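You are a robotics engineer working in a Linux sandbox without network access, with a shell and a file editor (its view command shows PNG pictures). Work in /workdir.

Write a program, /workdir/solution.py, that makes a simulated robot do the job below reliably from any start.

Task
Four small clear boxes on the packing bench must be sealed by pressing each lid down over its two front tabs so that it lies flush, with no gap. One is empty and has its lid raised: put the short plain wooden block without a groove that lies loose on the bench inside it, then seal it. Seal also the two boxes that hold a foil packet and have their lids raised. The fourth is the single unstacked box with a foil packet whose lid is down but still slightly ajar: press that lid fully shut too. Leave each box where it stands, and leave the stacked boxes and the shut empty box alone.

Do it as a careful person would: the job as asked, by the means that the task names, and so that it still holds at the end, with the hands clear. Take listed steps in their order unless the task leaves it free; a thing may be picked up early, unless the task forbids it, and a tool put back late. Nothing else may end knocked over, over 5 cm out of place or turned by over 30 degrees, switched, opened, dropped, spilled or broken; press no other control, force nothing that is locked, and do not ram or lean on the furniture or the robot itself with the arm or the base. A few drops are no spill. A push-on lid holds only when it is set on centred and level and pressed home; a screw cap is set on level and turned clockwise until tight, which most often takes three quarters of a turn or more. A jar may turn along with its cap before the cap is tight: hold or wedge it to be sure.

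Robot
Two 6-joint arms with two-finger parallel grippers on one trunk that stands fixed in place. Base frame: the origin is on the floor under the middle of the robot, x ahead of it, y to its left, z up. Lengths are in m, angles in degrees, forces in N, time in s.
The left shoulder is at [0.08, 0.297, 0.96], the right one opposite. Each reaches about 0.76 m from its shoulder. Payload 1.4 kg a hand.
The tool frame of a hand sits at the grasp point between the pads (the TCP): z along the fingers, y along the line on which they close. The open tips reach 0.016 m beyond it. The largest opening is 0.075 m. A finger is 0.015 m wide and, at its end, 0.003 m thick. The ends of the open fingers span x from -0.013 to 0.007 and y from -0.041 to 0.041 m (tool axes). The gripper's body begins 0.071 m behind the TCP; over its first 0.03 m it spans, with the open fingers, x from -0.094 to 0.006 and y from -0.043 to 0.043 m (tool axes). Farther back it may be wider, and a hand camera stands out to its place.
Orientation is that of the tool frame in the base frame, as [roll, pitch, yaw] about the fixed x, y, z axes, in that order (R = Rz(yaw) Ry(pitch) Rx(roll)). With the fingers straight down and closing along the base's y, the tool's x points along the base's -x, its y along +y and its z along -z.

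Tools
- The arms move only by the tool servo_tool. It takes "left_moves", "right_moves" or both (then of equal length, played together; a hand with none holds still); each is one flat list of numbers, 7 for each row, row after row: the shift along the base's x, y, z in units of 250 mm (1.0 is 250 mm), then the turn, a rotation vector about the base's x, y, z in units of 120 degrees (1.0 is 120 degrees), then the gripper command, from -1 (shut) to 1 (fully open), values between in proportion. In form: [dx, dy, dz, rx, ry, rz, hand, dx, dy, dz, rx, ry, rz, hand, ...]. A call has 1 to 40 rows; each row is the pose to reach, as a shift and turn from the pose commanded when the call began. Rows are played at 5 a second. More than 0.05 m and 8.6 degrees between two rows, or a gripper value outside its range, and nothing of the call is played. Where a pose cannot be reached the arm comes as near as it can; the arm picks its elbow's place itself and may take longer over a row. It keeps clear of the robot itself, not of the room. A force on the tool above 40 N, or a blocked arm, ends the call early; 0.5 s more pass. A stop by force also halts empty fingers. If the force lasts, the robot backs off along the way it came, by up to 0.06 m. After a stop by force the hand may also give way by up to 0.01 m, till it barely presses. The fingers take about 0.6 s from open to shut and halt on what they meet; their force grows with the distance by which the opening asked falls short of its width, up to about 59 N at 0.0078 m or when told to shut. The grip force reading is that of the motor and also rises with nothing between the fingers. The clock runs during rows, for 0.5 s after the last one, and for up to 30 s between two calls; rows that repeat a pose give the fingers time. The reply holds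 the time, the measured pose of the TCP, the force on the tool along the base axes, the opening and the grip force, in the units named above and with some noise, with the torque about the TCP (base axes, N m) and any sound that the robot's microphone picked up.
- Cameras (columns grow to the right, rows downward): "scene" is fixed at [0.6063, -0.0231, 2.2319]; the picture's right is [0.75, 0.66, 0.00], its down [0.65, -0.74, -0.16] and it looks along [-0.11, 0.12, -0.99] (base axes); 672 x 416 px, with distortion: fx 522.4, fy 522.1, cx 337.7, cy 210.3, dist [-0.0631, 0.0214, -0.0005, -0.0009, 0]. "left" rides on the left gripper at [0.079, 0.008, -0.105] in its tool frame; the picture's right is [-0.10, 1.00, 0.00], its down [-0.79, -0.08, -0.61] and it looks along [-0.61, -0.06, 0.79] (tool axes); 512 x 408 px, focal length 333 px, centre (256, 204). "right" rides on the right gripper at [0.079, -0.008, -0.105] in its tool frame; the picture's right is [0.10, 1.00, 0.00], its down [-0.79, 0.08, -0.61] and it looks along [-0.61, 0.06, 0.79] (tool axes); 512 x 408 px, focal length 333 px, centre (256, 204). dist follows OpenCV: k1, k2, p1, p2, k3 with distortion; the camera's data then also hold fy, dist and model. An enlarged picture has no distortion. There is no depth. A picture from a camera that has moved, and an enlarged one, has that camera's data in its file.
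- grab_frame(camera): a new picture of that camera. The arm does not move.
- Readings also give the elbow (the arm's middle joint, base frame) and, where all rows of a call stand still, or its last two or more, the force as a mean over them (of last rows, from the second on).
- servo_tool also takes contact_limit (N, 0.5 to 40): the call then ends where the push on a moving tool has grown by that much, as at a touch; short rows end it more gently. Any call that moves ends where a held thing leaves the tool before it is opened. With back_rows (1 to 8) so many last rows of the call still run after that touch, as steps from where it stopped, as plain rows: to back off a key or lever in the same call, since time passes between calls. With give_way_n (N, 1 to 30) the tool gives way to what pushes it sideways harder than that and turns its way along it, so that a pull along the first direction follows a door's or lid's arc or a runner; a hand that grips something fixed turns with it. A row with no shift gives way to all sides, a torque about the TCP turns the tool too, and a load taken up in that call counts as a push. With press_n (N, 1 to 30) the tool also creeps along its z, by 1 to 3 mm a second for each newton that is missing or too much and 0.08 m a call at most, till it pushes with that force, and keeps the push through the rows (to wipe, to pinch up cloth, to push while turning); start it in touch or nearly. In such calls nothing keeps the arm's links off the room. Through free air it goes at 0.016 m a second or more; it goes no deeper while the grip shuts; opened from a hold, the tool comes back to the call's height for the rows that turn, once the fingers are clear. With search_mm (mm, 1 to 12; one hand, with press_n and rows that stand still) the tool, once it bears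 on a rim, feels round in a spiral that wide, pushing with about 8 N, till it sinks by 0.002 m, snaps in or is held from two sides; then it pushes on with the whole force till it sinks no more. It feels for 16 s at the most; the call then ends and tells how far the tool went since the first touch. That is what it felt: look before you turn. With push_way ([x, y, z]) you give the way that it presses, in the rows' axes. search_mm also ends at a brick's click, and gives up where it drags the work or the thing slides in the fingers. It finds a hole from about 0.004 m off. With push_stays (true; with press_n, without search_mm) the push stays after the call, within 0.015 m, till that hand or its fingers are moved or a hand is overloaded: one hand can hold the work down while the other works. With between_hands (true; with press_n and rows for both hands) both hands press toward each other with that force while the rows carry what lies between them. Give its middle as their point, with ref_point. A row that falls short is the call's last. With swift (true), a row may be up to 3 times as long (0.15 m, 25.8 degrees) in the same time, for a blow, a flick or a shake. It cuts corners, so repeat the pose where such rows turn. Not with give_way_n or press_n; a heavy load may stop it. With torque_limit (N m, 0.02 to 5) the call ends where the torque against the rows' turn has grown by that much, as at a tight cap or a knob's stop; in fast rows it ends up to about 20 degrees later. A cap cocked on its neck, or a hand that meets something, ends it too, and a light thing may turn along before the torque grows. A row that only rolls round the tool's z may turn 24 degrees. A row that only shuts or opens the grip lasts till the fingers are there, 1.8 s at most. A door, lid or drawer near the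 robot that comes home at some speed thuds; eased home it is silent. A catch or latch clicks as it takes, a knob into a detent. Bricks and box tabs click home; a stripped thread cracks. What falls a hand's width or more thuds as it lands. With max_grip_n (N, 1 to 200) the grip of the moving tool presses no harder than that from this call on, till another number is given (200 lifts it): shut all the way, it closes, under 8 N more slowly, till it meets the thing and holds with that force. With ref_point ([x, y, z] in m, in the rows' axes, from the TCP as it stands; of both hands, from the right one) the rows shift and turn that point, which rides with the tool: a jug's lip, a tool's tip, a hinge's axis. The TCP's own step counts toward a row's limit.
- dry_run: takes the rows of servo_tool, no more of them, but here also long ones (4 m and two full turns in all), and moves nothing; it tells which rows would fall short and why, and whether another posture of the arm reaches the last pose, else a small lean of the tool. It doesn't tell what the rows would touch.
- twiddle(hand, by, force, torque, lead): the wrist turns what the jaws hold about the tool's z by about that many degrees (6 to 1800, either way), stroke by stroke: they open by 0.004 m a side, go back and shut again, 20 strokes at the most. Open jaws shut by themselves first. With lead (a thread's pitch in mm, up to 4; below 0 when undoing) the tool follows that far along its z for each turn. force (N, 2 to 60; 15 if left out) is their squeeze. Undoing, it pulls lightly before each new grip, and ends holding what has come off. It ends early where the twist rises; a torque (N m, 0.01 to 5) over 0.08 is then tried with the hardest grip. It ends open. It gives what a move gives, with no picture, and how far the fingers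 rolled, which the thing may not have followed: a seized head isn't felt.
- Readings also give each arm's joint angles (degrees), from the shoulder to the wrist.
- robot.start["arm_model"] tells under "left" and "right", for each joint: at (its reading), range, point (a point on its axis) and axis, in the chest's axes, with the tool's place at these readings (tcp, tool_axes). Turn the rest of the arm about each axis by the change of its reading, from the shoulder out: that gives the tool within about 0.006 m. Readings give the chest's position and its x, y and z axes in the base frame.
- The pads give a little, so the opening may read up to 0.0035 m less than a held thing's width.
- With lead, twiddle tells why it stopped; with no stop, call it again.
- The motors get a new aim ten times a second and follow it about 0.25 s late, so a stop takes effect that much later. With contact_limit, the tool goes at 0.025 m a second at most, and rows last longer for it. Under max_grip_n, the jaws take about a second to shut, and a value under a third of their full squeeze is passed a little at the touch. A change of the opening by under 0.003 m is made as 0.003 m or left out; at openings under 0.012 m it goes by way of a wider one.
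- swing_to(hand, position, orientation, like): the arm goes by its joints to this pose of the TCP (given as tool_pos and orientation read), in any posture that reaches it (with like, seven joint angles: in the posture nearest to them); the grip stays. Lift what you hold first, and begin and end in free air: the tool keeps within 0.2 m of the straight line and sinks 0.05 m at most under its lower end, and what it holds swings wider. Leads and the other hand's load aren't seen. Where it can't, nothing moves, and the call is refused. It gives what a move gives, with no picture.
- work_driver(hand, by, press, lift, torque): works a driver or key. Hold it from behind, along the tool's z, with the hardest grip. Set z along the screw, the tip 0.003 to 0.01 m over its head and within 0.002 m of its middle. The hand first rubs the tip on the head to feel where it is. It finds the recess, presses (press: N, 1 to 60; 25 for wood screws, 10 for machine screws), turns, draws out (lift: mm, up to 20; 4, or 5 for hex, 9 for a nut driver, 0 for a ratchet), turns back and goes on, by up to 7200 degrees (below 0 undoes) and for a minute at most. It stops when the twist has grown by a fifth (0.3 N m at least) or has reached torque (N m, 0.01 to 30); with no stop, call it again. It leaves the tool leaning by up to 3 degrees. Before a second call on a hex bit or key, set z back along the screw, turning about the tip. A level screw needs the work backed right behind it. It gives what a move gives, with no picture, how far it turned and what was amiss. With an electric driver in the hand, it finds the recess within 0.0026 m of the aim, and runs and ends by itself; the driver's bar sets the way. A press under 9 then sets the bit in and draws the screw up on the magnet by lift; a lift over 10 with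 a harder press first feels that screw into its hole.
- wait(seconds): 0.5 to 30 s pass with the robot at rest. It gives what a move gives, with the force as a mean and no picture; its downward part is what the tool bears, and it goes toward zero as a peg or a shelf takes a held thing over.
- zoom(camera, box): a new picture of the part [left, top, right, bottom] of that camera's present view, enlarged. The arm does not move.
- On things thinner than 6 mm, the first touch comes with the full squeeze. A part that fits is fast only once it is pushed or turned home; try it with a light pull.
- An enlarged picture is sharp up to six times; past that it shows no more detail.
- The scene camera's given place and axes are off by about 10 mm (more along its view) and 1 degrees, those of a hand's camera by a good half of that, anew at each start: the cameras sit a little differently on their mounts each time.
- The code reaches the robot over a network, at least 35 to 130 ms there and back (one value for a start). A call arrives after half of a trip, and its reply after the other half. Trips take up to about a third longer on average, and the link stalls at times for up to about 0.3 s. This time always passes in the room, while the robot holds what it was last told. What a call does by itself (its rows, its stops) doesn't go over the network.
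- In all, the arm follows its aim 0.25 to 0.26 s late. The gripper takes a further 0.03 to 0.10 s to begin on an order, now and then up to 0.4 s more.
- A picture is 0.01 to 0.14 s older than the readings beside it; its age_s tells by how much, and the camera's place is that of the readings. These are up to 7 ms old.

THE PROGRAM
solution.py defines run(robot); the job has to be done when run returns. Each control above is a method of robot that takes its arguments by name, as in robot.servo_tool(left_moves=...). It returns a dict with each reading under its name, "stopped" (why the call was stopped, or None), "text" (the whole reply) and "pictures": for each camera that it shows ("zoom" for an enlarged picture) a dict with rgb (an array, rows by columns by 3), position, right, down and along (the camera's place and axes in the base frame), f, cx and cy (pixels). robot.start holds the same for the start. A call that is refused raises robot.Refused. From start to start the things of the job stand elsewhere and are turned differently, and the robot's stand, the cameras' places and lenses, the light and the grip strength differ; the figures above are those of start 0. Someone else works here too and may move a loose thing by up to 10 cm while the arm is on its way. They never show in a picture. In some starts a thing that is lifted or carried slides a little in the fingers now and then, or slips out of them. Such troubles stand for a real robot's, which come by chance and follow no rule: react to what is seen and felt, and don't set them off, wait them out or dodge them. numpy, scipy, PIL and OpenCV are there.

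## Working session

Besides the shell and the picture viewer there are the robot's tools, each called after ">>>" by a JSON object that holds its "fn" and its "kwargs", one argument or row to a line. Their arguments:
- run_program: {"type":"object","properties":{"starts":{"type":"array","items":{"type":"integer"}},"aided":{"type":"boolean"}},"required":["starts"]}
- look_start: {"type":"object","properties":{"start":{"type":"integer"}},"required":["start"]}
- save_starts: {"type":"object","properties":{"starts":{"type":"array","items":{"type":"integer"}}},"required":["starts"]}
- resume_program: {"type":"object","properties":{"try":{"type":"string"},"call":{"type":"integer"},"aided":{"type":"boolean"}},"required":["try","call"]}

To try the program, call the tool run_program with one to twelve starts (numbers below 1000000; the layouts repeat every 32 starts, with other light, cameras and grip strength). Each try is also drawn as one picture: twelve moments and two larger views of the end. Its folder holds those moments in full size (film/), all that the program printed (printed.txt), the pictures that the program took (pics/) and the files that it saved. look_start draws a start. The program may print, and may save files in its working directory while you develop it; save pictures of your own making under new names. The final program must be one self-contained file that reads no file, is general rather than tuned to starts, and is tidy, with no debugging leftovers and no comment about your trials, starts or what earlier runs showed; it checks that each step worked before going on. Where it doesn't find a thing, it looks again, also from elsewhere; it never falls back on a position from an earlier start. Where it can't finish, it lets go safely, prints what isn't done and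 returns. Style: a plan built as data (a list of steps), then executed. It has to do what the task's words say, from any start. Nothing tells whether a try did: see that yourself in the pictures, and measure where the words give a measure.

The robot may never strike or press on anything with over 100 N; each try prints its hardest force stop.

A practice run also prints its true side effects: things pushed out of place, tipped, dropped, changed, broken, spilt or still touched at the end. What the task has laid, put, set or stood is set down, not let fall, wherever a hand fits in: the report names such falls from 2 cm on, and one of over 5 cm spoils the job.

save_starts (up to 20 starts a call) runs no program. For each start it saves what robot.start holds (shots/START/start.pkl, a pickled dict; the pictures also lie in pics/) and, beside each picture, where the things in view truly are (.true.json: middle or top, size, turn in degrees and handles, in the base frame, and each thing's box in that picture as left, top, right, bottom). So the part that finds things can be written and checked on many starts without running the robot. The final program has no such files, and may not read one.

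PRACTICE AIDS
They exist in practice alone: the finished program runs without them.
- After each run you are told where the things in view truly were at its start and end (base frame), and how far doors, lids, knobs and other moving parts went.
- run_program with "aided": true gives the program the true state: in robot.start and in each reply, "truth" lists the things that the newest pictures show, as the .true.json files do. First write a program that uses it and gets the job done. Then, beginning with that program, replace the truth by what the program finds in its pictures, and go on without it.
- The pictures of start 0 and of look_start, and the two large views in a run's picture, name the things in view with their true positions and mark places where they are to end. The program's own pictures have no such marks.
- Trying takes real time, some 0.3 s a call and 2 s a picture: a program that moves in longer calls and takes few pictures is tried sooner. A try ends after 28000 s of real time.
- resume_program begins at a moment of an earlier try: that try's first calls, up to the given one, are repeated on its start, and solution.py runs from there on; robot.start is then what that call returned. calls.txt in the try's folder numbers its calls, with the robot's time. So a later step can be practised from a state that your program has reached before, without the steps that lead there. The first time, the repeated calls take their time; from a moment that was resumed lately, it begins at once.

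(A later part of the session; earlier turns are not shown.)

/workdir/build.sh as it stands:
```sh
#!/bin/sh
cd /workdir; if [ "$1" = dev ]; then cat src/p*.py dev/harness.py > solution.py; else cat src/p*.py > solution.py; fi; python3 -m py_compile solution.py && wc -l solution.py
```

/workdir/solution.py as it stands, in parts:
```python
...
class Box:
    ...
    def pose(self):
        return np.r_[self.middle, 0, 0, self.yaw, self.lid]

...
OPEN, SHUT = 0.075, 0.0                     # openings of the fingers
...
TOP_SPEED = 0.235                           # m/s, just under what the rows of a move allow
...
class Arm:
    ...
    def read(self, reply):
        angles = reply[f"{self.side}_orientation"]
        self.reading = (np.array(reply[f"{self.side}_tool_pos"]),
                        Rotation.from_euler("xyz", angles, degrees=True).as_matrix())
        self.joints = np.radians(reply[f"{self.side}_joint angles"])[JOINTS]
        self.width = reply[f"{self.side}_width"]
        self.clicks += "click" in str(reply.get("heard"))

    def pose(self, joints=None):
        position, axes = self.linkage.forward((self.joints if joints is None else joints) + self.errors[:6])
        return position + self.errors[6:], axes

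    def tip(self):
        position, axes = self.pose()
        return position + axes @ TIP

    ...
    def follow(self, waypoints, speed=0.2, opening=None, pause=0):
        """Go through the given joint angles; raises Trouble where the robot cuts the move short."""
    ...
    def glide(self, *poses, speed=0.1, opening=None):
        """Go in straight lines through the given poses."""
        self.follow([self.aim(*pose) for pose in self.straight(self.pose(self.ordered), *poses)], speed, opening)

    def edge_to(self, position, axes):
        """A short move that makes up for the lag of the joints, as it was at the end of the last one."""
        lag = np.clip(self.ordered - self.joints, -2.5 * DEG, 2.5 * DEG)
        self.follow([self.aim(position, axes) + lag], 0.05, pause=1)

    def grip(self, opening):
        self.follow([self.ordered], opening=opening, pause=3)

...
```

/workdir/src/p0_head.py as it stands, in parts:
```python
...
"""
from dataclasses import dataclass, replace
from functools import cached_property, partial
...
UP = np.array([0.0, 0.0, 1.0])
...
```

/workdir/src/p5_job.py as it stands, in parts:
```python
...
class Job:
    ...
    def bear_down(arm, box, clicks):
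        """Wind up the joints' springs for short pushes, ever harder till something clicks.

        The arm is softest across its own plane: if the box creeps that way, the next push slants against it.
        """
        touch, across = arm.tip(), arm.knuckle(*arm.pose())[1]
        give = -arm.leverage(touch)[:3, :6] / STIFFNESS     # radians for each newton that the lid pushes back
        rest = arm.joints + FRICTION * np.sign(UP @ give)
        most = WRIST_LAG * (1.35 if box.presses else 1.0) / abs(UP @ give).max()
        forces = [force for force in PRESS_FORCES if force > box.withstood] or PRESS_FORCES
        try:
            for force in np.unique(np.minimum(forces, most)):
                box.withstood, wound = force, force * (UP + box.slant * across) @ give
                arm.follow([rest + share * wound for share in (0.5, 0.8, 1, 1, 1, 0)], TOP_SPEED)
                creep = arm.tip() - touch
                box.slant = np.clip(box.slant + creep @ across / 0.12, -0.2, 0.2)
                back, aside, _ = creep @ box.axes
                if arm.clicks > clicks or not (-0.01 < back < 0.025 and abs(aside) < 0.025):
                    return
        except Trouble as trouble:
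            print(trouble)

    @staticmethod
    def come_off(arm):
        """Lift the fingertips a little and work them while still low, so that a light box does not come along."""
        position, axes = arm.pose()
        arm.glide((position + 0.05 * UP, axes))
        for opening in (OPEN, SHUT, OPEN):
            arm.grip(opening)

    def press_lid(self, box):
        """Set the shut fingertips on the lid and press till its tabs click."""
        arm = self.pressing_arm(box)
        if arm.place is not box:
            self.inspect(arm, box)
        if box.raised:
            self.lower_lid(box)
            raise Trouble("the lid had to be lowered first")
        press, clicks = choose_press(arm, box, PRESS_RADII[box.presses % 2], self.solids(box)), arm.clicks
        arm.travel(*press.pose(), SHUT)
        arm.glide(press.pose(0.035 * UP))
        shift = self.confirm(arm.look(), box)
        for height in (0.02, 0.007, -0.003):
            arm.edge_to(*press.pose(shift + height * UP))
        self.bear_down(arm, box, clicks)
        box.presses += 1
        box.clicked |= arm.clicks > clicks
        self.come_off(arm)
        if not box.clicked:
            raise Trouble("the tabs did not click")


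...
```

```bash
cd /workdir && python3 - <<'EOF'
s=open('src/p5_job.py').read()
a=s.index('        try:\n            for force in np.unique'); b=s.index('    def press_lid(')
s=s[:a]+'''        for force in np.unique(np.minimum(forces, most)):
            box.withstood, wound = force, force * (UP + box.slant * across) @ give
            arm.follow([rest + share * wound for share in (0.5, 0.8, 1, 1, 1, 0)], TOP_SPEED)
            creep = arm.tip() - touch
            box.slant = np.clip(box.slant + creep @ across / 0.12, -0.2, 0.2)
            back, aside, _ = creep @ box.axes
            if box.clicked or arm.clicks > clicks or not (-0.01 < back < 0.025 and abs(aside) < 0.025):
                return

    @staticmethod
    def come_off(arm):
        """Lift the fingertips a little and work them while still low, so that a light box does not come along."""
        position, axes = arm.pose()
        with suppress(Trouble):
            arm.glide((position + 0.05 * UP, axes))
        for opening in (OPEN, SHUT, OPEN):
            with suppress(Trouble):
                arm.grip(opening)

'''+s[b:]
old='''        for height in (0.02, 0.007, -0.003):
            arm.edge_to(*press.pose(shift + height * UP))
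        self.bear_down(arm, box, clicks)
'''
new='''        try:
            for height in (0.02, 0.007, -0.003):
                arm.edge_to(*press.pose(shift + height * UP))
            self.bear_down(arm, box, clicks)
        except Trouble as trouble:
            print(trouble)
'''
assert old in s
s=s.replace(old,new)
open('src/p5_job.py','w').write(s)
s=open('src/p0_head.py').read()
s=s.replace('from dataclasses import','from contextlib import suppress\nfrom dataclasses import')
open('src/p0_head.py','w').write(s)
EOF
./build.sh; awk 'length>120' solution.py | wc -l; sed -n '/def bear_down/,/^# ---/p' solution.py | head -14; cp solution.py dev/solution_047.py
python3 - <<'EOF'
import ast,re
s=open('/workdir/solution.py').read(); t=ast.parse(s)
names={n.name for n in ast.walk(t) if isinstance(n,(ast.FunctionDef,ast.ClassDef))}|{n.id for n in ast.walk(t) if isinstance(n,ast.Name)}|{n.attr for n in ast.walk(t) if isinstance(n,ast.Attribute) and isinstance(n.ctx,ast.Store)}
print([n for n in names if len(re.findall(r'\b'+n+r'\b',s))<2])
EOF
```

```text
1436 solution.py
0
    def bear_down(arm, box, clicks):
        """Wind up the joints' springs for short pushes, ever harder till something clicks.

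        The arm is softest across its own plane: if the box creeps that way, the next push slants against it.
        """
        touch, across = arm.tip(), arm.knuckle(*arm.pose())[1]
        give = -arm.leverage(touch)[:3, :6] / STIFFNESS     # radians for each newton that the lid pushes back
        rest = arm.joints + FRICTION * np.sign(UP @ give)
        most = WRIST_LAG * (1.35 if box.presses else 1.0) / abs(UP @ give).max()
        forces = [force for force in PRESS_FORCES if force > box.withstood] or PRESS_FORCES
        for force in np.unique(np.minimum(forces, most)):
            box.withstood, wound = force, force * (UP + box.slant * across) @ give
            arm.follow([rest + share * wound for share in (0.5, 0.8, 1, 1, 1, 0)], TOP_SPEED)
            creep = arm.tip() - touch
['Exception', 'ValueError', '__str__', 'run', 'set']
```

>>> {"fn": "run_program", "kwargs": {
  "starts": [700008]
}}

```text
start 700008: the program ran to its end; ended at 239 s after 130 calls; force stops 0; side effects: none; picture: runs/047_start700008/film.png
truly, at the start (base frame, m): highest block of the red basin middle [0.482, -0.131, 0.771], turned -38.0 degrees; reserve clear box top [0.656, -0.101, 0.763], turned -50.0 degrees; reserve clear box lid middle [0.697, -0.066, 0.841], turned to 85.0 degrees (shut 0.0, open 175.0); top box of the fourth front stack from the left li middle [0.401, 0.26, 0.841], turned to 80.0 degrees (shut 0.0, open 175.0); top box of the third front stack from the left lid middle [0.528, 0.079, 0.841], turned to 80.0 degrees (shut 0.0, open 175.0); single packed box lid middle [0.803, 0.361, 0.801], turned to 3.8 degrees (shut 0.0, open 175.0); boxed foil packet middle [0.366, 0.23, 0.775], turned -50.0 degrees; top box of the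 fourth front stack from the left middle [0.362, 0.227, 0.773], turned -50.0 degrees; long foil scrap middle [0.371, 0.346, 0.761], its own corners [[0.344, 0.358, 0.76], [0.382, 0.318, 0.76], [0.399, 0.334, 0.76], [0.36, 0.374, 0.76]], 100% lying open; boxed foil packet middle [0.488, 0.046, 0.775], turned -50.0 degrees; top box of the third front stack from the left middle [0.489, 0.046, 0.773], turned -50.0 degrees; empty clear box lid middle [0.462, 0.403, 0.794], turned to 0.0 degrees (shut 0.0, open 175.0); empty clear box middle [0.462, 0.403, 0.774], turned -141.0 degrees; used foil sheet middle [0.286, 0.474, 0.777], its own corners [[0.211, 0.476, 0.771], [0.302, 0.395, 0.763], [0.353, 0.467, 0.785], [0.277, 0.555, 0.79]], 100% lying open; teal flowered mat middle [0.555, 0.303, 0.762], its own corners [[0.436, 0.301, 0.762], [0.52, 0.19, 0.762], [0.672, 0.304, 0.762], [0.589, 0.415, 0.762]], 100% lying open; used foil sheet middle [0.41, 0.522, 0.821], its own corners [[0.38, 0.483, 0.824], [0.445, 0.511, 0.828], [0.447, 0.568, 0.83], [0.366, 0.527, 0.822]], 100% lying open
truly, at the end (base frame, m): highest block of the red basin middle [0.654, -0.102, 0.775], turned -48.0 degrees; reserve clear box top [0.655, -0.101, 0.763], turned -50.0 degrees; reserve clear box lid middle [0.654, -0.102, 0.794], turned to -0.0 degrees (shut 0.0, open 175.0); top box of the fourth front stack from the left li middle [0.362, 0.227, 0.794], turned to -0.0 degrees (shut 0.0, open 175.0); top box of the third front stack from the left lid middle [0.49, 0.047, 0.794], turned to -0.0 degrees (shut 0.0, open 175.0); single packed box lid middle [0.774, 0.367, 0.797], turned to -0.0 degrees (shut 0.0, open 175.0); used foil sheet middle [0.216, 0.636, 0.799], its own corners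 [[0.201, 0.583, 0.799], [0.271, 0.628, 0.805], [0.242, 0.695, 0.788], [0.135, 0.635, 0.796]], 96% lying open; used foil sheet middle [0.075, 0.733, 0.788], its own corners [[-0.016, 0.73, 0.816], [0.103, 0.665, 0.77], [0.16, 0.738, 0.766], [0.047, 0.798, 0.775]], 89% lying open; used foil sheet middle [0.124, 0.719, 0.782], its own corners [[0.13, 0.777, 0.77], [0.066, 0.715, 0.795], [0.115, 0.661, 0.781], [0.182, 0.724, 0.767]], 100% lying open; used foil sheet middle [0.192, 0.685, 0.786], its own corners [[0.185, 0.629, 0.81], [0.255, 0.676, 0.797], [0.217, 0.768, 0.784], [0.104, 0.69, 0.787]], 92% lying open; used foil sheet middle [0.211, 0.522, 0.761], its own corners [[0.25, 0.612, 0.776], [0.124, 0.479, 0.737], [0.17, 0.432, 0.747], [0.297, 0.564, 0.788]], 100% lying open; used foil sheet middle [0.305, 0.536, 0.799], its own corners [[0.231, 0.498, 0.771], [0.365, 0.461, 0.803], [0.418, 0.559, 0.807], [0.213, 0.627, 0.814]], 90% lying open; used foil sheet middle [0.337, 0.576, 0.813], its own corners [[0.242, 0.576, 0.805], [0.414, 0.526, 0.812], [0.443, 0.58, 0.816], [0.245, 0.638, 0.811]], 99% lying open; used foil sheet middle [0.286, 0.474, 0.777], its own corners [[0.211, 0.476, 0.771], [0.302, 0.395, 0.763], [0.353, 0.467, 0.785], [0.277, 0.555, 0.79]], 100% lying open; used foil sheet middle [0.165, 0.786, 0.789], its own corners [[0.084, 0.766, 0.788], [0.245, 0.777, 0.778], [0.245, 0.805, 0.787], [0.084, 0.796, 0.78]], 91% lying open; used foil sheet middle [0.122, 0.794, 0.772], its own corners [[0.009, 0.804, 0.793], [0.15, 0.683, 0.77], [0.236, 0.784, 0.769], [0.09, 0.905, 0.762]], 100% lying open
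truly, parts that move: reserve clear box lid turns from 0 (shut) to 175 (open) degrees: 85 at the start, -0 to 85 on the way, -0 at the end; top box of the fourth front stack from the left li turns from 0 (shut) to 175 (open) degrees: 80 at the start, -0 to 80 on the way, -0 at the end; top box of the third front stack from the left lid turns from 0 (shut) to 175 (open) degrees: 80 at the start, -0 to 80 on the way, -0 at the end; single packed box lid turns from 0 (shut) to 175 (open) degrees: 3.8 at the start, -0 to 3.8 on the way, -0 at the end; empty clear box lid turns from 0 (shut) to 175 (open) degrees: 0 at the start, 0 to 0 on the way, 0 at the end; stacked clear box lid turns from 0 (shut) to 175 (open) degrees: -0 at the start, -0 to -0 on the way, -0 at the end; stacked clear box lid turns from 0 (shut) to 175 (open) degrees: -0 at the start, -0 to -0 on the way, -0 at the end; stacked clear box lid turns from 0 (shut) to 175 (open) degrees: -0 at the start, -0 to -0 on the way, -0 at the end
done: look over the bench
done: put the block into the empty box
done: lower the lid of the empty box
done: press home the lid of the empty box
done: lower the lid of the first open box
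done: press home the lid of the first open box
done: lower the lid of the second open box
done: press home the lid of the second open box
done: press home the lid of the ajar box
done: clear the hands
```

>>> {"fn": "run_program", "kwargs": {
  "starts": [800000,800034,800068,800111,800148,800161,800195,800229,800262,800297,800333,800366]
}}

```text
start 800000: the program ran to its end; ended at 272 s after 132 calls; force stops 0; side effects: none; picture: runs/048_start800000/film.png
truly, at the start (base frame, m): highest block of the red basin middle [0.498, -0.137, 0.771], turned -40.0 degrees; reserve clear box top [0.676, -0.028, 0.763], turned -41.0 degrees; reserve clear box lid middle [0.711, 0.013, 0.841], turned to 85.0 degrees (shut 0.0, open 175.0); top box of the fourth front stack from the left li middle [0.368, 0.288, 0.841], turned to 80.0 degrees (shut 0.0, open 175.0); top box of the third front stack from the left lid middle [0.521, 0.13, 0.841], turned to 80.0 degrees (shut 0.0, open 175.0); single packed box lid middle [0.749, 0.452, 0.801], turned to 3.8 degrees (shut 0.0, open 175.0); boxed foil packet middle [0.338, 0.253, 0.775], turned -41.0 degrees; top box of the fourth front stack from the left middle [0.334, 0.249, 0.773], turned -41.0 degrees; long foil scrap middle [0.324, 0.368, 0.761], its own corners [[0.295, 0.376, 0.76], [0.34, 0.343, 0.76], [0.353, 0.361, 0.76], [0.309, 0.394, 0.76]], 100% lying open; boxed foil packet middle [0.488, 0.09, 0.775], turned -41.0 degrees; top box of the third front stack from the left middle [0.488, 0.091, 0.773], turned -41.0 degrees; empty clear box lid middle [0.405, 0.439, 0.794], turned to 0.0 degrees (shut 0.0, open 175.0); empty clear box middle [0.405, 0.439, 0.774], turned -132.0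 degrees; used foil sheet middle [0.22, 0.481, 0.777], its own corners [[0.145, 0.472, 0.771], [0.248, 0.406, 0.763], [0.288, 0.485, 0.785], [0.198, 0.56, 0.79]], 100% lying open; teal flowered mat middle [0.513, 0.355, 0.762], its own corners [[0.396, 0.335, 0.762], [0.496, 0.238, 0.762], [0.628, 0.375, 0.762], [0.528, 0.471, 0.762]], 100% lying open; used foil sheet middle [0.335, 0.548, 0.821], its own corners [[0.311, 0.505, 0.824], [0.371, 0.543, 0.828], [0.364, 0.599, 0.83], [0.291, 0.546, 0.822]], 100% lying open
truly, at the end (base frame, m): highest block of the red basin middle [0.683, -0.019, 0.775], turned -43.0 degrees; reserve clear box top [0.676, -0.028, 0.763], turned -41.0 degrees; reserve clear box lid middle [0.675, -0.029, 0.794], turned to -0.0 degrees (shut 0.0, open 175.0); top box of the fourth front stack from the left li middle [0.335, 0.25, 0.794], turned to -0.0 degrees (shut 0.0, open 175.0); top box of the third front stack from the left lid middle [0.489, 0.091, 0.794], turned to -0.0 degrees (shut 0.0, open 175.0); single packed box lid middle [0.752, 0.461, 0.797], turned to -0.0 degrees (shut 0.0, open 175.0); used foil sheet middle [0.125, 0.63, 0.799], its own corners [[0.119, 0.575, 0.799], [0.181, 0.631, 0.805], [0.141, 0.692, 0.788], [0.046, 0.616, 0.796]], 96% lying open; used foil sheet middle [0.229, 0.545, 0.799], its own corners [[0.162, 0.496, 0.771], [0.3, 0.481, 0.803], [0.337, 0.586, 0.807], [0.124, 0.621, 0.814]], 90% lying open; used foil sheet middle [0.093, 0.675, 0.786], its own corners [[0.095, 0.618, 0.81], [0.157, 0.676, 0.797], [0.105, 0.76, 0.784], [0.006, 0.666, 0.787]], 92% lying open; used foil sheet middle [0.138, 0.517, 0.761], its own corners [[0.163, 0.612, 0.776], [0.059, 0.461, 0.737], [0.113, 0.421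, 0.747], [0.216, 0.572, 0.788]], 100% lying open; used foil sheet middle [0.254, 0.59, 0.813], its own corners [[0.16, 0.575, 0.805], [0.338, 0.552, 0.812], [0.358, 0.611, 0.816], [0.153, 0.637, 0.811]], 99% lying open; used foil sheet middle [0.021, 0.698, 0.782], its own corners [[0.018, 0.756, 0.77], [-0.035, 0.684, 0.795], [0.022, 0.638, 0.781], [0.078, 0.711, 0.767]], 100% lying open; long dark foil sheet across the heap's middle middle [0.269, 0.634, 0.819], its own corners [[0.148, 0.633, 0.816], [0.358, 0.569, 0.812], [0.399, 0.641, 0.816], [0.163, 0.697, 0.832]], 92% lying open; used foil sheet middle [0.22, 0.481, 0.777], its own corners [[0.145, 0.472, 0.771], [0.248, 0.406, 0.763], [0.288, 0.485, 0.785], [0.198, 0.56, 0.79]], 100% lying open; used foil sheet middle [-0.029, 0.703, 0.788], its own corners [[-0.119, 0.686, 0.816], [0.009, 0.641, 0.77], [0.054, 0.722, 0.766], [-0.068, 0.763, 0.775]], 89% lying open; used foil sheet middle [0.051, 0.77, 0.789], its own corners [[-0.026, 0.738, 0.788], [0.132, 0.774, 0.778], [0.127, 0.801, 0.787], [-0.031, 0.767, 0.78]], 91% lying open
truly, parts that move: reserve clear box lid turns from 0 (shut) to 175 (open) degrees: 85 at the start, -0 to 85 on the way, -0 at the end; top box of the fourth front stack from the left li turns from 0 (shut) to 175 (open) degrees: 80 at the start, -0 to 80 on the way, -0 at the end; top box of the third front stack from the left lid turns from 0 (shut) to 175 (open) degrees: 80 at the start, -0 to 80 on the way, -0 at the end; single packed box lid turns from 0 (shut) to 175 (open) degrees: 3.8 at the start, -0 to 3.8 on the way, -0 at the end; empty clear box lid turns from 0 (shut) to 175 (open) degrees: 0 at the start, 0 to 0 on the way, 0 at the end; stacked clear box lid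 turns from 0 (shut) to 175 (open) degrees: -0 at the start, -0 to -0 on the way, -0 at the end; stacked clear box lid turns from 0 (shut) to 175 (open) degrees: -0 at the start, -0 to -0 on the way, -0 at the end; stacked clear box lid turns from 0 (shut) to 175 (open) degrees: -0 at the start, -0 to -0 on the way, -0 at the end
done: look over the bench
done: put the block into the empty box
done: lower the lid of the empty box
done: press home the lid of the empty box
done: lower the lid of the first open box
done: press home the lid of the first open box
done: lower the lid of the second open box
done: press home the lid of the second open box
done: press home the lid of the ajar box
done: clear the hands

start 800034: the program ran to its end; ended at 247 s after 128 calls; force stops 0; side effects: none; picture: runs/048_start800034/film.png
truly, at the start (base frame, m): highest block of the red basin middle [0.569, -0.209, 0.771], turned 89.0 degrees; reserve clear box top [0.661, -0.09, 0.763], turned -49.0 degrees; reserve clear box lid middle [0.701, -0.054, 0.841], turned to 85.0 degrees (shut 0.0, open 175.0); top box of the fourth front stack from the left li middle [0.402, 0.268, 0.841], turned to 80.0 degrees (shut 0.0, open 175.0); top box of the third front stack from the left lid middle [0.531, 0.089, 0.841], turned to 80.0 degrees (shut 0.0, open 175.0); single packed box lid middle [0.803, 0.374, 0.801], turned to 3.8 degrees (shut 0.0, open 175.0); boxed foil packet middle [0.367, 0.238, 0.775], turned -49.0 degrees; top box of the fourth front stack from the left middle [0.363, 0.235, 0.773], turned -49.0 degrees; boxed foil packet middle [0.492, 0.055, 0.775], turned -49.0 degrees; long foil scrap middle [0.371, 0.354, 0.761], its own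 corners [[0.343, 0.365, 0.76], [0.382, 0.326, 0.76], [0.399, 0.343, 0.76], [0.36, 0.381, 0.76]], 100% lying open; top box of the third front stack from the left middle [0.492, 0.055, 0.773], turned -49.0 degrees; empty clear box lid middle [0.461, 0.411, 0.794], turned to 0.0 degrees (shut 0.0, open 175.0); empty clear box middle [0.461, 0.412, 0.774], turned -140.0 degrees; teal flowered mat middle [0.556, 0.313, 0.762], its own corners [[0.437, 0.31, 0.762], [0.522, 0.2, 0.762], [0.673, 0.316, 0.762], [0.588, 0.426, 0.762]], 100% lying open; used foil sheet middle [0.284, 0.481, 0.777], its own corners [[0.209, 0.482, 0.771], [0.301, 0.402, 0.763], [0.352, 0.475, 0.785], [0.274, 0.562, 0.79]], 100% lying open; blue flowered mat middle [0.653, 0.199, 0.762], its own corners [[0.535, 0.2, 0.762], [0.623, 0.086, 0.762], [0.77, 0.197, 0.762], [0.681, 0.312, 0.762]], 100% lying open
truly, at the end (base frame, m): highest block of the red basin middle [0.672, -0.082, 0.775], turned 130.0 degrees; reserve clear box top [0.662, -0.089, 0.763], turned -49.0 degrees; reserve clear box lid middle [0.661, -0.09, 0.794], turned to -0.0 degrees (shut 0.0, open 175.0); top box of the fourth front stack from the left li middle [0.364, 0.235, 0.794], turned to -0.0 degrees (shut 0.0, open 175.0); top box of the third front stack from the left lid middle [0.493, 0.056, 0.794], turned to -0.0 degrees (shut 0.0, open 175.0); single packed box lid middle [0.807, 0.383, 0.797], turned to -0.0 degrees (shut 0.0, open 175.0); used foil sheet middle [0.212, 0.642, 0.799], its own corners [[0.198, 0.589, 0.799], [0.268, 0.635, 0.805], [0.237, 0.701, 0.788], [0.132, 0.64, 0.796]], 96% lying open; used foil sheet middle [0.208, 0.528, 0.761], its own corners [[0.247, 0.618, 0.776], [0.122, 0.484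, 0.737], [0.169, 0.437, 0.747], [0.294, 0.571, 0.788]], 100% lying open; used foil sheet middle [0.187, 0.691, 0.786], its own corners [[0.181, 0.635, 0.81], [0.25, 0.683, 0.797], [0.211, 0.774, 0.784], [0.1, 0.695, 0.787]], 92% lying open; used foil sheet middle [0.07, 0.737, 0.788], its own corners [[-0.021, 0.733, 0.816], [0.099, 0.669, 0.77], [0.155, 0.744, 0.766], [0.041, 0.802, 0.775]], 89% lying open; used foil sheet middle [0.12, 0.724, 0.782], its own corners [[0.125, 0.782, 0.77], [0.062, 0.719, 0.795], [0.111, 0.665, 0.781], [0.177, 0.729, 0.767]], 100% lying open; used foil sheet middle [0.303, 0.543, 0.799], its own corners [[0.229, 0.504, 0.771], [0.364, 0.469, 0.803], [0.415, 0.567, 0.807], [0.209, 0.633, 0.814]], 90% lying open; used foil sheet middle [0.284, 0.481, 0.777], its own corners [[0.209, 0.482, 0.771], [0.301, 0.402, 0.763], [0.352, 0.475, 0.785], [0.274, 0.562, 0.79]], 100% lying open; used foil sheet middle [0.334, 0.584, 0.813], its own corners [[0.239, 0.583, 0.805], [0.412, 0.534, 0.812], [0.44, 0.589, 0.816], [0.241, 0.644, 0.811]], 99% lying open; long dark foil sheet across the heap's middle middle [0.355, 0.625, 0.819], its own corners [[0.235, 0.641, 0.816], [0.433, 0.547, 0.812], [0.485, 0.613, 0.816], [0.259, 0.703, 0.832]], 92% lying open; used foil sheet middle [0.159, 0.791, 0.789], its own corners [[0.079, 0.771, 0.788], [0.24, 0.783, 0.778], [0.239, 0.811, 0.787], [0.078, 0.8, 0.78]], 91% lying open
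truly, parts that move: reserve clear box lid turns from 0 (shut) to 175 (open) degrees: 85 at the start, -0 to 85 on the way, -0 at the end; top box of the fourth front stack from the left li turns from 0 (shut) to 175 (open) degrees: 80 at the start, -0 to 80 on the way, -0 at the end; top box of the third front stack from the left lid turns from 0 (shut) to 175 (open) degrees: 80 at the start, -0 to 80 on the way, -0 at the end; single packed box lid turns from 0 (shut) to 175 (open) degrees: 3.8 at the start, -0 to 3.8 on the way, -0 at the end; empty clear box lid turns from 0 (shut) to 175 (open) degrees: 0 at the start, 0 to 0 on the way, 0 at the end; stacked clear box lid turns from 0 (shut) to 175 (open) degrees: -0 at the start, -0 to -0 on the way, -0 at the end; stacked clear box lid turns from 0 (shut) to 175 (open) degrees: -0 at the start, -0 to -0 on the way, -0 at the end; stacked clear box lid turns from 0 (shut) to 175 (open) degrees: -0 at the start, -0 to -0 on the way, -0 at the end
done: look over the bench
done: put the block into the empty box
done: lower the lid of the empty box
done: press home the lid of the empty box
done: lower the lid of the first open box
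done: press home the lid of the first open box
done: lower the lid of the second open box
done: press home the lid of the second open box
done: press home the lid of the ajar box
done: clear the hands

start 800068: the program ran to its end; ended at 240 s after 130 calls; force stops 0; side effects: none; picture: runs/048_start800068/film.png
truly, at the start (base frame, m): highest block of the red basin middle [0.433, -0.137, 0.771], turned -166.0 degrees; reserve clear box lid middle [0.639, -0.066, 0.841], turned to 85.0 degrees (shut 0.0, open 175.0); top box of the fourth front stack from the left li middle [0.354, 0.27, 0.841], turned to 80.0 degrees (shut 0.0, open 175.0); top box of the third front stack from the left lid middle [0.475, 0.085, 0.841], turned to 80.0 degrees (shut 0.0, open 175.0); single packed box lid middle [0.759, 0.358, 0.801], turned to 3.8 degrees (shut 0.0, open 175.0); boxed foil packet middle [0.318, 0.242, 0.775], turned -52.0 degrees; top box of the fourth front stack from the left middle [0.314, 0.238, 0.773], turned -52.0 degrees; boxed foil packet middle [0.434, 0.053, 0.775], turned -52.0 degrees; long foil scrap middle [0.327, 0.357, 0.761], its own corners [[0.3, 0.37, 0.76], [0.337, 0.329, 0.76], [0.354, 0.345, 0.76], [0.317, 0.385, 0.76]], 100% lying open; top box of the third front stack from the left middle [0.435, 0.053, 0.773], turned -52.0 degrees; empty clear box lid middle [0.42, 0.411, 0.794], turned to 0.0 degrees (shut 0.0, open 175.0); teal flowered mat middle [0.51, 0.308, 0.762], its own corners [[0.39, 0.31, 0.762], [0.47, 0.197, 0.762], [0.626, 0.306, 0.762], [0.547, 0.419, 0.762]], 100% lying open; empty clear box middle [0.419, 0.411, 0.774], turned -143.0 degrees; used foil sheet middle [0.246, 0.488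, 0.777], its own corners [[0.171, 0.493, 0.771], [0.259, 0.409, 0.763], [0.313, 0.479, 0.785], [0.24, 0.569, 0.79]], 100% lying open; blue flowered mat middle [0.602, 0.189, 0.762], its own corners [[0.483, 0.196, 0.762], [0.567, 0.078, 0.762], [0.718, 0.183, 0.762], [0.635, 0.301, 0.762]], 100% lying open; used foil sheet middle [0.372, 0.532, 0.821], its own corners [[0.34, 0.494, 0.824], [0.406, 0.52, 0.828], [0.41, 0.576, 0.83], [0.328, 0.538, 0.822]], 100% lying open
truly, at the end (base frame, m): highest block of the red basin middle [0.6, -0.089, 0.775], turned 128.0 degrees; reserve clear box top [0.597, -0.099, 0.763], turned -52.0 degrees; reserve clear box lid middle [0.596, -0.1, 0.794], turned to -0.0 degrees (shut 0.0, open 175.0); top box of the fourth front stack from the left li middle [0.314, 0.239, 0.794], turned to -0.0 degrees (shut 0.0, open 175.0); top box of the third front stack from the left lid middle [0.435, 0.054, 0.794], turned to -0.0 degrees (shut 0.0, open 175.0); single packed box lid middle [0.768, 0.361, 0.797], turned to -0.0 degrees (shut 0.0, open 175.0); used foil sheet middle [0.181, 0.652, 0.799], its own corners [[0.165, 0.6, 0.799], [0.236, 0.642, 0.805], [0.209, 0.71, 0.788], [0.101, 0.653, 0.796]], 96% lying open; used foil sheet middle [0.172, 0.538, 0.761], its own corners [[0.215, 0.627, 0.776], [0.084, 0.499, 0.737], [0.129, 0.449, 0.747], [0.26, 0.578, 0.788]], 100% lying open; used foil sheet middle [0.268, 0.549, 0.799], its own corners [[0.192, 0.514, 0.771], [0.325, 0.472, 0.803], [0.381, 0.568, 0.807], [0.178, 0.644, 0.814]], 90% lying open; used foil sheet middle [0.159, 0.702, 0.786], its own corners [[0.15, 0.646, 0.81], [0.221, 0.691, 0.797], [0.186, 0.784, 0.784], [0.071, 0.71, 0.787]], 92% lying open; used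 foil sheet middle [0.246, 0.488, 0.777], its own corners [[0.171, 0.493, 0.771], [0.259, 0.409, 0.763], [0.313, 0.479, 0.785], [0.24, 0.569, 0.79]], 100% lying open; used foil sheet middle [0.3, 0.588, 0.813], its own corners [[0.205, 0.592, 0.805], [0.376, 0.535, 0.812], [0.406, 0.589, 0.816], [0.21, 0.653, 0.811]], 99% lying open; used foil sheet middle [0.092, 0.738, 0.782], its own corners [[0.1, 0.796, 0.77], [0.034, 0.736, 0.795], [0.081, 0.68, 0.781], [0.15, 0.741, 0.767]], 100% lying open; used foil sheet middle [0.043, 0.753, 0.788], its own corners [[-0.047, 0.754, 0.816], [0.07, 0.685, 0.77], [0.129, 0.756, 0.766], [0.017, 0.819, 0.775]], 89% lying open; long dark foil sheet across the heap's middle middle [0.323, 0.629, 0.819], its own corners [[0.204, 0.65, 0.816], [0.398, 0.548, 0.812], [0.452, 0.611, 0.816], [0.231, 0.711, 0.832]], 92% lying open; used foil sheet middle [0.135, 0.804, 0.789], its own corners [[0.054, 0.787, 0.788], [0.215, 0.792, 0.778], [0.216, 0.82, 0.787], [0.054, 0.816, 0.78]], 91% lying open
truly, parts that move: reserve clear box lid turns from 0 (shut) to 175 (open) degrees: 85 at the start, -0 to 85 on the way, -0 at the end; top box of the fourth front stack from the left li turns from 0 (shut) to 175 (open) degrees: 80 at the start, -0 to 80 on the way, -0 at the end; top box of the third front stack from the left lid turns from 0 (shut) to 175 (open) degrees: 80 at the start, -0 to 80 on the way, -0 at the end; single packed box lid turns from 0 (shut) to 175 (open) degrees: 3.8 at the start, -0 to 3.8 on the way, -0 at the end; empty clear box lid turns from 0 (shut) to 175 (open) degrees: 0 at the start, 0 to 0 on the way, 0 at the end; stacked clear box lid turns from 0 (shut) to 175 (open) degrees: -0 at the start, -0 to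 -0 on the way, -0 at the end; stacked clear box lid turns from 0 (shut) to 175 (open) degrees: -0 at the start, -0 to -0 on the way, -0 at the end; stacked clear box lid turns from 0 (shut) to 175 (open) degrees: -0 at the start, -0 to -0 on the way, -0 at the end
done: look over the bench
done: put the block into the empty box
done: lower the lid of the empty box
done: press home the lid of the empty box
done: lower the lid of the first open box
done: press home the lid of the first open box
done: lower the lid of the second open box
done: press home the lid of the second open box
done: press home the lid of the ajar box
done: clear the hands

start 800111: the program ran to its end; ended at 259 s after 134 calls; force stops 0; side effects: none; picture: runs/048_start800111/film.png
truly, at the start (base frame, m): highest block of the red basin middle [0.506, -0.126, 0.771], turned 113.0 degrees; reserve clear box top [0.673, -0.084, 0.763], turned -47.0 degrees; reserve clear box lid middle [0.713, -0.047, 0.841], turned to 85.0 degrees (shut 0.0, open 175.0); top box of the fourth front stack from the left li middle [0.404, 0.267, 0.841], turned to 80.0 degrees (shut 0.0, open 175.0); top box of the third front stack from the left lid middle [0.539, 0.091, 0.841], turned to 80.0 degrees (shut 0.0, open 175.0); single packed box lid middle [0.802, 0.384, 0.801], turned to 3.8 degrees (shut 0.0, open 175.0); boxed foil packet middle [0.37, 0.236, 0.775], turned -47.0 degrees; top box of the fourth front stack from the left middle [0.367, 0.232, 0.773], turned -47.0 degrees; long foil scrap middle [0.371, 0.351, 0.761], its own corners [[0.343, 0.362, 0.76], [0.383, 0.324, 0.76], [0.399, 0.341, 0.76], [0.359, 0.379, 0.76]], 100% lying open; empty clear box lid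 middle [0.46, 0.412, 0.794], turned to 0.0 degrees (shut 0.0, open 175.0); empty clear box middle [0.459, 0.412, 0.774], turned -138.0 degrees; used foil sheet middle [0.281, 0.476, 0.777], its own corners [[0.206, 0.475, 0.771], [0.3, 0.398, 0.763], [0.348, 0.472, 0.785], [0.268, 0.557, 0.79]], 100% lying open; boxed foil packet middle [0.5, 0.056, 0.775], turned -47.0 degrees; top box of the third front stack from the left middle [0.501, 0.057, 0.773], turned -47.0 degrees; teal flowered mat middle [0.557, 0.316, 0.762], its own corners [[0.438, 0.309, 0.762], [0.526, 0.202, 0.762], [0.674, 0.322, 0.762], [0.585, 0.43, 0.762]], 100% lying open; crumpled foil wad middle [0.378, 0.494, 0.774], turned 8.0 degrees
truly, at the end (base frame, m): highest block of the red basin middle [0.684, -0.076, 0.775], turned 133.0 degrees; reserve clear box top [0.673, -0.084, 0.763], turned -47.0 degrees; reserve clear box lid middle [0.672, -0.085, 0.794], turned to -0.0 degrees (shut 0.0, open 175.0); top box of the fourth front stack from the left li middle [0.367, 0.233, 0.794], turned to -0.0 degrees (shut 0.0, open 175.0); top box of the third front stack from the left lid middle [0.501, 0.057, 0.794], turned to -0.0 degrees (shut 0.0, open 175.0); single packed box lid middle [0.809, 0.393, 0.797], turned to -0.0 degrees (shut 0.0, open 175.0); used foil sheet middle [0.204, 0.635, 0.799], its own corners [[0.192, 0.581, 0.799], [0.259, 0.629, 0.805], [0.227, 0.695, 0.788], [0.123, 0.63, 0.796]], 96% lying open; used foil sheet middle [0.203, 0.521, 0.761], its own corners [[0.239, 0.612, 0.776], [0.118, 0.475, 0.737], [0.167, 0.429, 0.747], [0.288, 0.567, 0.788]], 100% lying open; used foil sheet middle [0.059, 0.726, 0.788], its own corners [[-0.031, 0.72, 0.816], [0.09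, 0.659, 0.77], [0.144, 0.735, 0.766], [0.028, 0.79, 0.775]], 89% lying open; used foil sheet middle [0.178, 0.683, 0.786], its own corners [[0.173, 0.627, 0.81], [0.241, 0.677, 0.797], [0.199, 0.766, 0.784], [0.09, 0.685, 0.787]], 92% lying open; used foil sheet middle [0.109, 0.714, 0.782], its own corners [[0.112, 0.772, 0.77], [0.051, 0.708, 0.795], [0.102, 0.655, 0.781], [0.167, 0.721, 0.767]], 100% lying open; used foil sheet middle [0.298, 0.538, 0.799], its own corners [[0.224, 0.498, 0.771], [0.36, 0.466, 0.803], [0.409, 0.566, 0.807], [0.201, 0.626, 0.814]], 90% lying open; used foil sheet middle [0.281, 0.476, 0.777], its own corners [[0.206, 0.475, 0.771], [0.3, 0.398, 0.763], [0.348, 0.472, 0.785], [0.268, 0.557, 0.79]], 100% lying open; used foil sheet middle [0.327, 0.58, 0.813], its own corners [[0.232, 0.576, 0.805], [0.406, 0.533, 0.812], [0.433, 0.588, 0.816], [0.233, 0.638, 0.811]], 99% lying open; used foil sheet middle [0.147, 0.782, 0.789], its own corners [[0.067, 0.76, 0.788], [0.228, 0.777, 0.778], [0.226, 0.805, 0.787], [0.065, 0.789, 0.78]], 91% lying open; long dark foil sheet across the heap's middle middle [0.347, 0.622, 0.819], its own corners [[0.227, 0.635, 0.816], [0.428, 0.547, 0.812], [0.477, 0.613, 0.816], [0.249, 0.697, 0.832]], 92% lying open
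truly, parts that move: reserve clear box lid turns from 0 (shut) to 175 (open) degrees: 85 at the start, -0 to 85 on the way, -0 at the end; top box of the fourth front stack from the left li turns from 0 (shut) to 175 (open) degrees: 80 at the start, -0 to 80 on the way, -0 at the end; top box of the third front stack from the left lid turns from 0 (shut) to 175 (open) degrees: 80 at the start, -0 to 80 on the way, -0 at the end; single packed box lid turns from 0 (shut) to 175 (open) degrees: 3.8 at the start, -0 to 3.8 on the way, -0 at the end; empty clear box lid turns from 0 (shut) to 175 (open) degrees: 0 at the start, 0 to 0 on the way, 0 at the end; stacked clear box lid turns from 0 (shut) to 175 (open) degrees: -0 at the start, -0 to -0 on the way, -0 at the end; stacked clear box lid turns from 0 (shut) to 175 (open) degrees: -0 at the start, -0 to -0 on the way, -0 at the end; stacked clear box lid turns from 0 (shut) to 175 (open) degrees: -0 at the start, -0 to -0 on the way, -0 at the end
done: look over the bench
done: put the block into the empty box
done: lower the lid of the empty box
done: press home the lid of the empty box
done: lower the lid of the first open box
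done: press home the lid of the first open box
done: lower the lid of the second open box
done: press home the lid of the second open box
done: press home the lid of the ajar box
done: clear the hands

start 800148: the program ran to its end; ended at 244 s after 132 calls; force stops 0; side effects: none; picture: runs/048_start800148/film.png
truly, at the start (base frame, m): highest block of the red basin middle [0.544, -0.103, 0.771], turned 39.0 degrees; reserve clear box top [0.612, 0.056, 0.763], turned -52.0 degrees; reserve clear box lid middle [0.654, 0.089, 0.841], turned to 85.0 degrees (shut 0.0, open 175.0); top box of the fourth front stack from the left li middle [0.371, 0.426, 0.841], turned to 80.0 degrees (shut 0.0, open 175.0); top box of the third front stack from the left lid middle [0.491, 0.241, 0.841], turned to 80.0 degrees (shut 0.0, open 175.0); single packed box lid middle [0.777, 0.512, 0.801], turned to 3.8 degrees (shut 0.0, open 175.0); boxed foil packet middle [0.335, 0.398, 0.775], turned -52.0 degrees; top box of the fourth front stack from the left middle [0.331, 0.395, 0.773], turned -52.0 degrees; boxed foil packet middle [0.451, 0.209, 0.775], turned -52.0 degrees; top box of the third front stack from the left middle [0.451, 0.209, 0.773], turned -52.0 degrees; long foil scrap middle [0.345, 0.513, 0.761], its own corners [[0.318, 0.526, 0.76], [0.355, 0.485, 0.76], [0.372, 0.501, 0.76], [0.335, 0.541, 0.76]], 100% lying open; empty clear box lid middle [0.438, 0.566, 0.794], turned to 0.0 degrees (shut 0.0, open 175.0); teal flowered mat middle [0.527, 0.463, 0.762], its own corners [[0.408, 0.466, 0.762], [0.487, 0.352, 0.762], [0.644, 0.461, 0.762], [0.565, 0.575, 0.762]], 100% lying open; empty clear box middle [0.437, 0.567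, 0.774], turned -143.0 degrees; reserve clear box middle [0.611, 0.055, 0.773], turned -52.0 degrees; blue flowered mat middle [0.619, 0.344, 0.762], its own corners [[0.5, 0.352, 0.762], [0.583, 0.233, 0.762], [0.735, 0.337, 0.762], [0.652, 0.456, 0.762]], 100% lying open
truly, at the end (base frame, m): highest block of the red basin middle [0.621, 0.071, 0.775], turned -45.0 degrees; reserve clear box top [0.612, 0.056, 0.763], turned -52.0 degrees; reserve clear box lid middle [0.611, 0.055, 0.794], turned to -0.0 degrees (shut 0.0, open 175.0); top box of the fourth front stack from the left li middle [0.331, 0.395, 0.794], turned to -0.0 degrees (shut 0.0, open 175.0); top box of the third front stack from the left lid middle [0.452, 0.21, 0.794], turned to -0.0 degrees (shut 0.0, open 175.0); single packed box lid middle [0.782, 0.516, 0.797], turned to -0.0 degrees (shut 0.0, open 175.0); used foil sheet middle [0.191, 0.695, 0.761], its own corners [[0.234, 0.784, 0.776], [0.102, 0.656, 0.737], [0.147, 0.606, 0.747], [0.278, 0.734, 0.788]], 100% lying open; used foil sheet middle [0.264, 0.644, 0.777], its own corners [[0.189, 0.65, 0.771], [0.277, 0.565, 0.763], [0.331, 0.635, 0.785], [0.258, 0.726, 0.79]], 100% lying open; used foil sheet middle [0.286, 0.706, 0.799], its own corners [[0.21, 0.67, 0.771], [0.343, 0.629, 0.803], [0.4, 0.724, 0.807], [0.197, 0.8, 0.814]], 90% lying open; used foil sheet middle [0.2, 0.809, 0.799], its own corners [[0.184, 0.757, 0.799], [0.255, 0.799, 0.805], [0.228, 0.867, 0.788], [0.12, 0.811, 0.796]], 96% lying open; long foil scrap middle [0.345, 0.513, 0.761], its own corners [[0.318, 0.526, 0.76], [0.355, 0.485, 0.76], [0.372, 0.501, 0.76], [0.335, 0.541, 0.76]], 100% lying open; used foil sheet middle [0.319, 0.745, 0.813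], its own corners [[0.224, 0.748, 0.805], [0.394, 0.691, 0.812], [0.425, 0.745, 0.816], [0.229, 0.81, 0.811]], 99% lying open; boxed foil packet middle [0.335, 0.398, 0.775], turned -52.0 degrees; top box of the fourth front stack from the left middle [0.331, 0.395, 0.773], turned -52.0 degrees; used foil sheet middle [0.39, 0.688, 0.821], its own corners [[0.358, 0.65, 0.824], [0.424, 0.676, 0.828], [0.429, 0.732, 0.83], [0.346, 0.694, 0.822]], 100% lying open; used foil sheet middle [0.178, 0.859, 0.786], its own corners [[0.169, 0.803, 0.81], [0.241, 0.848, 0.797], [0.206, 0.94, 0.784], [0.091, 0.868, 0.787]], 92% lying open
truly, parts that move: reserve clear box lid turns from 0 (shut) to 175 (open) degrees: 85 at the start, -0 to 85 on the way, -0 at the end; top box of the fourth front stack from the left li turns from 0 (shut) to 175 (open) degrees: 80 at the start, -0 to 80 on the way, -0 at the end; top box of the third front stack from the left lid turns from 0 (shut) to 175 (open) degrees: 80 at the start, -0 to 80 on the way, -0 at the end; single packed box lid turns from 0 (shut) to 175 (open) degrees: 3.8 at the start, -0 to 3.8 on the way, -0 at the end; empty clear box lid turns from 0 (shut) to 175 (open) degrees: 0 at the start, 0 to 0 on the way, 0 at the end; stacked clear box lid turns from 0 (shut) to 175 (open) degrees: -0 at the start, -0 to -0 on the way, -0 at the end; stacked clear box lid turns from 0 (shut) to 175 (open) degrees: -0 at the start, -0 to -0 on the way, -0 at the end; stacked clear box lid turns from 0 (shut) to 175 (open) degrees: -0 at the start, -0 to -0 on the way, -0 at the end
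done: look over the bench
done: put the block into the empty box
done: lower the lid of the empty box
done: press home the lid of the empty box
done: lower the lid of the first open box
done: press home the lid of the first open box
done: lower the lid of the second open box
done: press home the lid of the second open box
done: press home the lid of the ajar box
done: clear the hands

start 800161: the program ran to its end; ended at 243 s after 131 calls; force stops 1, the hardest at 40 N; side effects: none; picture: runs/048_start800161/film.png
truly, at the start (base frame, m): highest block of the red basin middle [0.424, 0.029, 0.771], turned 83.0 degrees; reserve clear box top [0.605, 0.059, 0.763], turned -46.0 degrees; reserve clear box lid middle [0.644, 0.097, 0.841], turned to 85.0 degrees (shut 0.0, open 175.0); top box of the fourth front stack from the left li middle [0.369, 0.44, 0.841], turned to 80.0 degrees (shut 0.0, open 175.0); top box of the third front stack from the left lid middle [0.493, 0.258, 0.841], turned to 80.0 degrees (shut 0.0, open 175.0); single packed box lid middle [0.773, 0.535, 0.801], turned to 3.8 degrees (shut 0.0, open 175.0); boxed foil packet middle [0.334, 0.411, 0.775], turned -51.0 degrees; top box of the fourth front stack from the left middle [0.33, 0.408, 0.773], turned -51.0 degrees; boxed foil packet middle [0.453, 0.225, 0.775], turned -51.0 degrees; top box of the third front stack from the left middle [0.454, 0.225, 0.773], turned -51.0 degrees; long foil scrap middle [0.341, 0.527, 0.761], its own corners [[0.313, 0.539, 0.76], [0.351, 0.499, 0.76], [0.368, 0.515, 0.76], [0.33, 0.555, 0.76]], 100% lying open; empty clear box lid middle [0.433, 0.582, 0.794], turned to 0.0 degrees (shut 0.0, open 175.0); teal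 flowered mat middle [0.524, 0.481, 0.762], its own corners [[0.405, 0.481, 0.762], [0.487, 0.369, 0.762], [0.641, 0.48, 0.762], [0.559, 0.593, 0.762]], 100% lying open; empty clear box middle [0.432, 0.582, 0.774], turned -142.0 degrees; used foil sheet middle [0.258, 0.656, 0.777], its own corners [[0.182, 0.66, 0.771], [0.272, 0.577, 0.763], [0.325, 0.648, 0.785], [0.25, 0.737, 0.79]], 100% lying open; blue flowered mat middle [0.618, 0.364, 0.762], its own corners [[0.5, 0.369, 0.762], [0.585, 0.252, 0.762], [0.735, 0.359, 0.762], [0.649, 0.476, 0.762]], 100% lying open
truly, at the end (base frame, m): highest block of the red basin middle [0.613, 0.066, 0.775], turned 129.0 degrees; reserve clear box top [0.604, 0.059, 0.763], turned -46.0 degrees; reserve clear box lid middle [0.603, 0.058, 0.794], turned to -0.0 degrees (shut 0.0, open 175.0); top box of the fourth front stack from the left li middle [0.33, 0.408, 0.794], turned to -0.0 degrees (shut 0.0, open 175.0); top box of the third front stack from the left lid middle [0.454, 0.225, 0.794], turned to -0.0 degrees (shut 0.0, open 175.0); single packed box lid middle [0.777, 0.541, 0.797], turned to -0.0 degrees (shut 0.0, open 175.0); used foil sheet middle [0.258, 0.656, 0.777], its own corners [[0.182, 0.66, 0.771], [0.272, 0.577, 0.763], [0.325, 0.648, 0.785], [0.25, 0.737, 0.79]], 100% lying open; used foil sheet middle [0.183, 0.705, 0.761], its own corners [[0.224, 0.795, 0.776], [0.095, 0.664, 0.737], [0.141, 0.616, 0.747], [0.27, 0.746, 0.788]], 100% lying open; used foil sheet middle [0.278, 0.718, 0.799], its own corners [[0.203, 0.681, 0.771], [0.336, 0.642, 0.803], [0.391, 0.739, 0.807], [0.187, 0.811, 0.814]], 90% lying open; long foil scrap middle [0.341, 0.527, 0.761], its own corners [[0.313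, 0.539, 0.76], [0.351, 0.499, 0.76], [0.368, 0.515, 0.76], [0.33, 0.555, 0.76]], 100% lying open; used foil sheet middle [0.19, 0.819, 0.799], its own corners [[0.175, 0.767, 0.799], [0.245, 0.81, 0.805], [0.217, 0.878, 0.788], [0.109, 0.819, 0.796]], 96% lying open; used foil sheet middle [0.31, 0.758, 0.813], its own corners [[0.215, 0.759, 0.805], [0.386, 0.706, 0.812], [0.416, 0.76, 0.816], [0.219, 0.821, 0.811]], 99% lying open; boxed foil packet middle [0.334, 0.411, 0.775], turned -51.0 degrees; top box of the fourth front stack from the left middle [0.33, 0.408, 0.773], turned -51.0 degrees; used foil sheet middle [0.382, 0.702, 0.821], its own corners [[0.351, 0.664, 0.824], [0.417, 0.691, 0.828], [0.42, 0.747, 0.83], [0.339, 0.708, 0.822]], 100% lying open; long dark foil sheet across the heap's middle middle [0.332, 0.798, 0.819], its own corners [[0.213, 0.818, 0.816], [0.408, 0.718, 0.812], [0.462, 0.782, 0.816], [0.239, 0.879, 0.832]], 92% lying open
truly, parts that move: reserve clear box lid turns from 0 (shut) to 175 (open) degrees: 85 at the start, -0 to 85 on the way, -0 at the end; top box of the fourth front stack from the left li turns from 0 (shut) to 175 (open) degrees: 80 at the start, -0 to 80 on the way, -0 at the end; top box of the third front stack from the left lid turns from 0 (shut) to 175 (open) degrees: 80 at the start, -0 to 80 on the way, -0 at the end; single packed box lid turns from 0 (shut) to 175 (open) degrees: 3.8 at the start, -0 to 3.8 on the way, -0 at the end; empty clear box lid turns from 0 (shut) to 175 (open) degrees: 0 at the start, 0 to 0 on the way, 0 at the end; stacked clear box lid turns from 0 (shut) to 175 (open) degrees: -0 at the start, -0 to -0 on the way, -0 at the end; stacked clear box lid turns from 0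 (shut) to 175 (open) degrees: -0 at the start, -0 to -0 on the way, -0 at the end; stacked clear box lid turns from 0 (shut) to 175 (open) degrees: -0 at the start, -0 to -0 on the way, -0 at the end
done: look over the bench
done: put the block into the empty box
done: lower the lid of the empty box
done: press home the lid of the empty box
done: lower the lid of the first open box
the left arm did not finish its move (stopped in row 4 (left hand): the force on the tool passed its limit at 40 N (the readings are from after the stop); the commanded pose is now the measured one)
done: press home the lid of the first open box
done: lower the lid of the second open box
done: press home the lid of the second open box
done: press home the lid of the ajar box
done: clear the hands

start 800195: the program ran to its end; ended at 238 s after 129 calls; force stops 0; side effects: none; picture: runs/048_start800195/film.png
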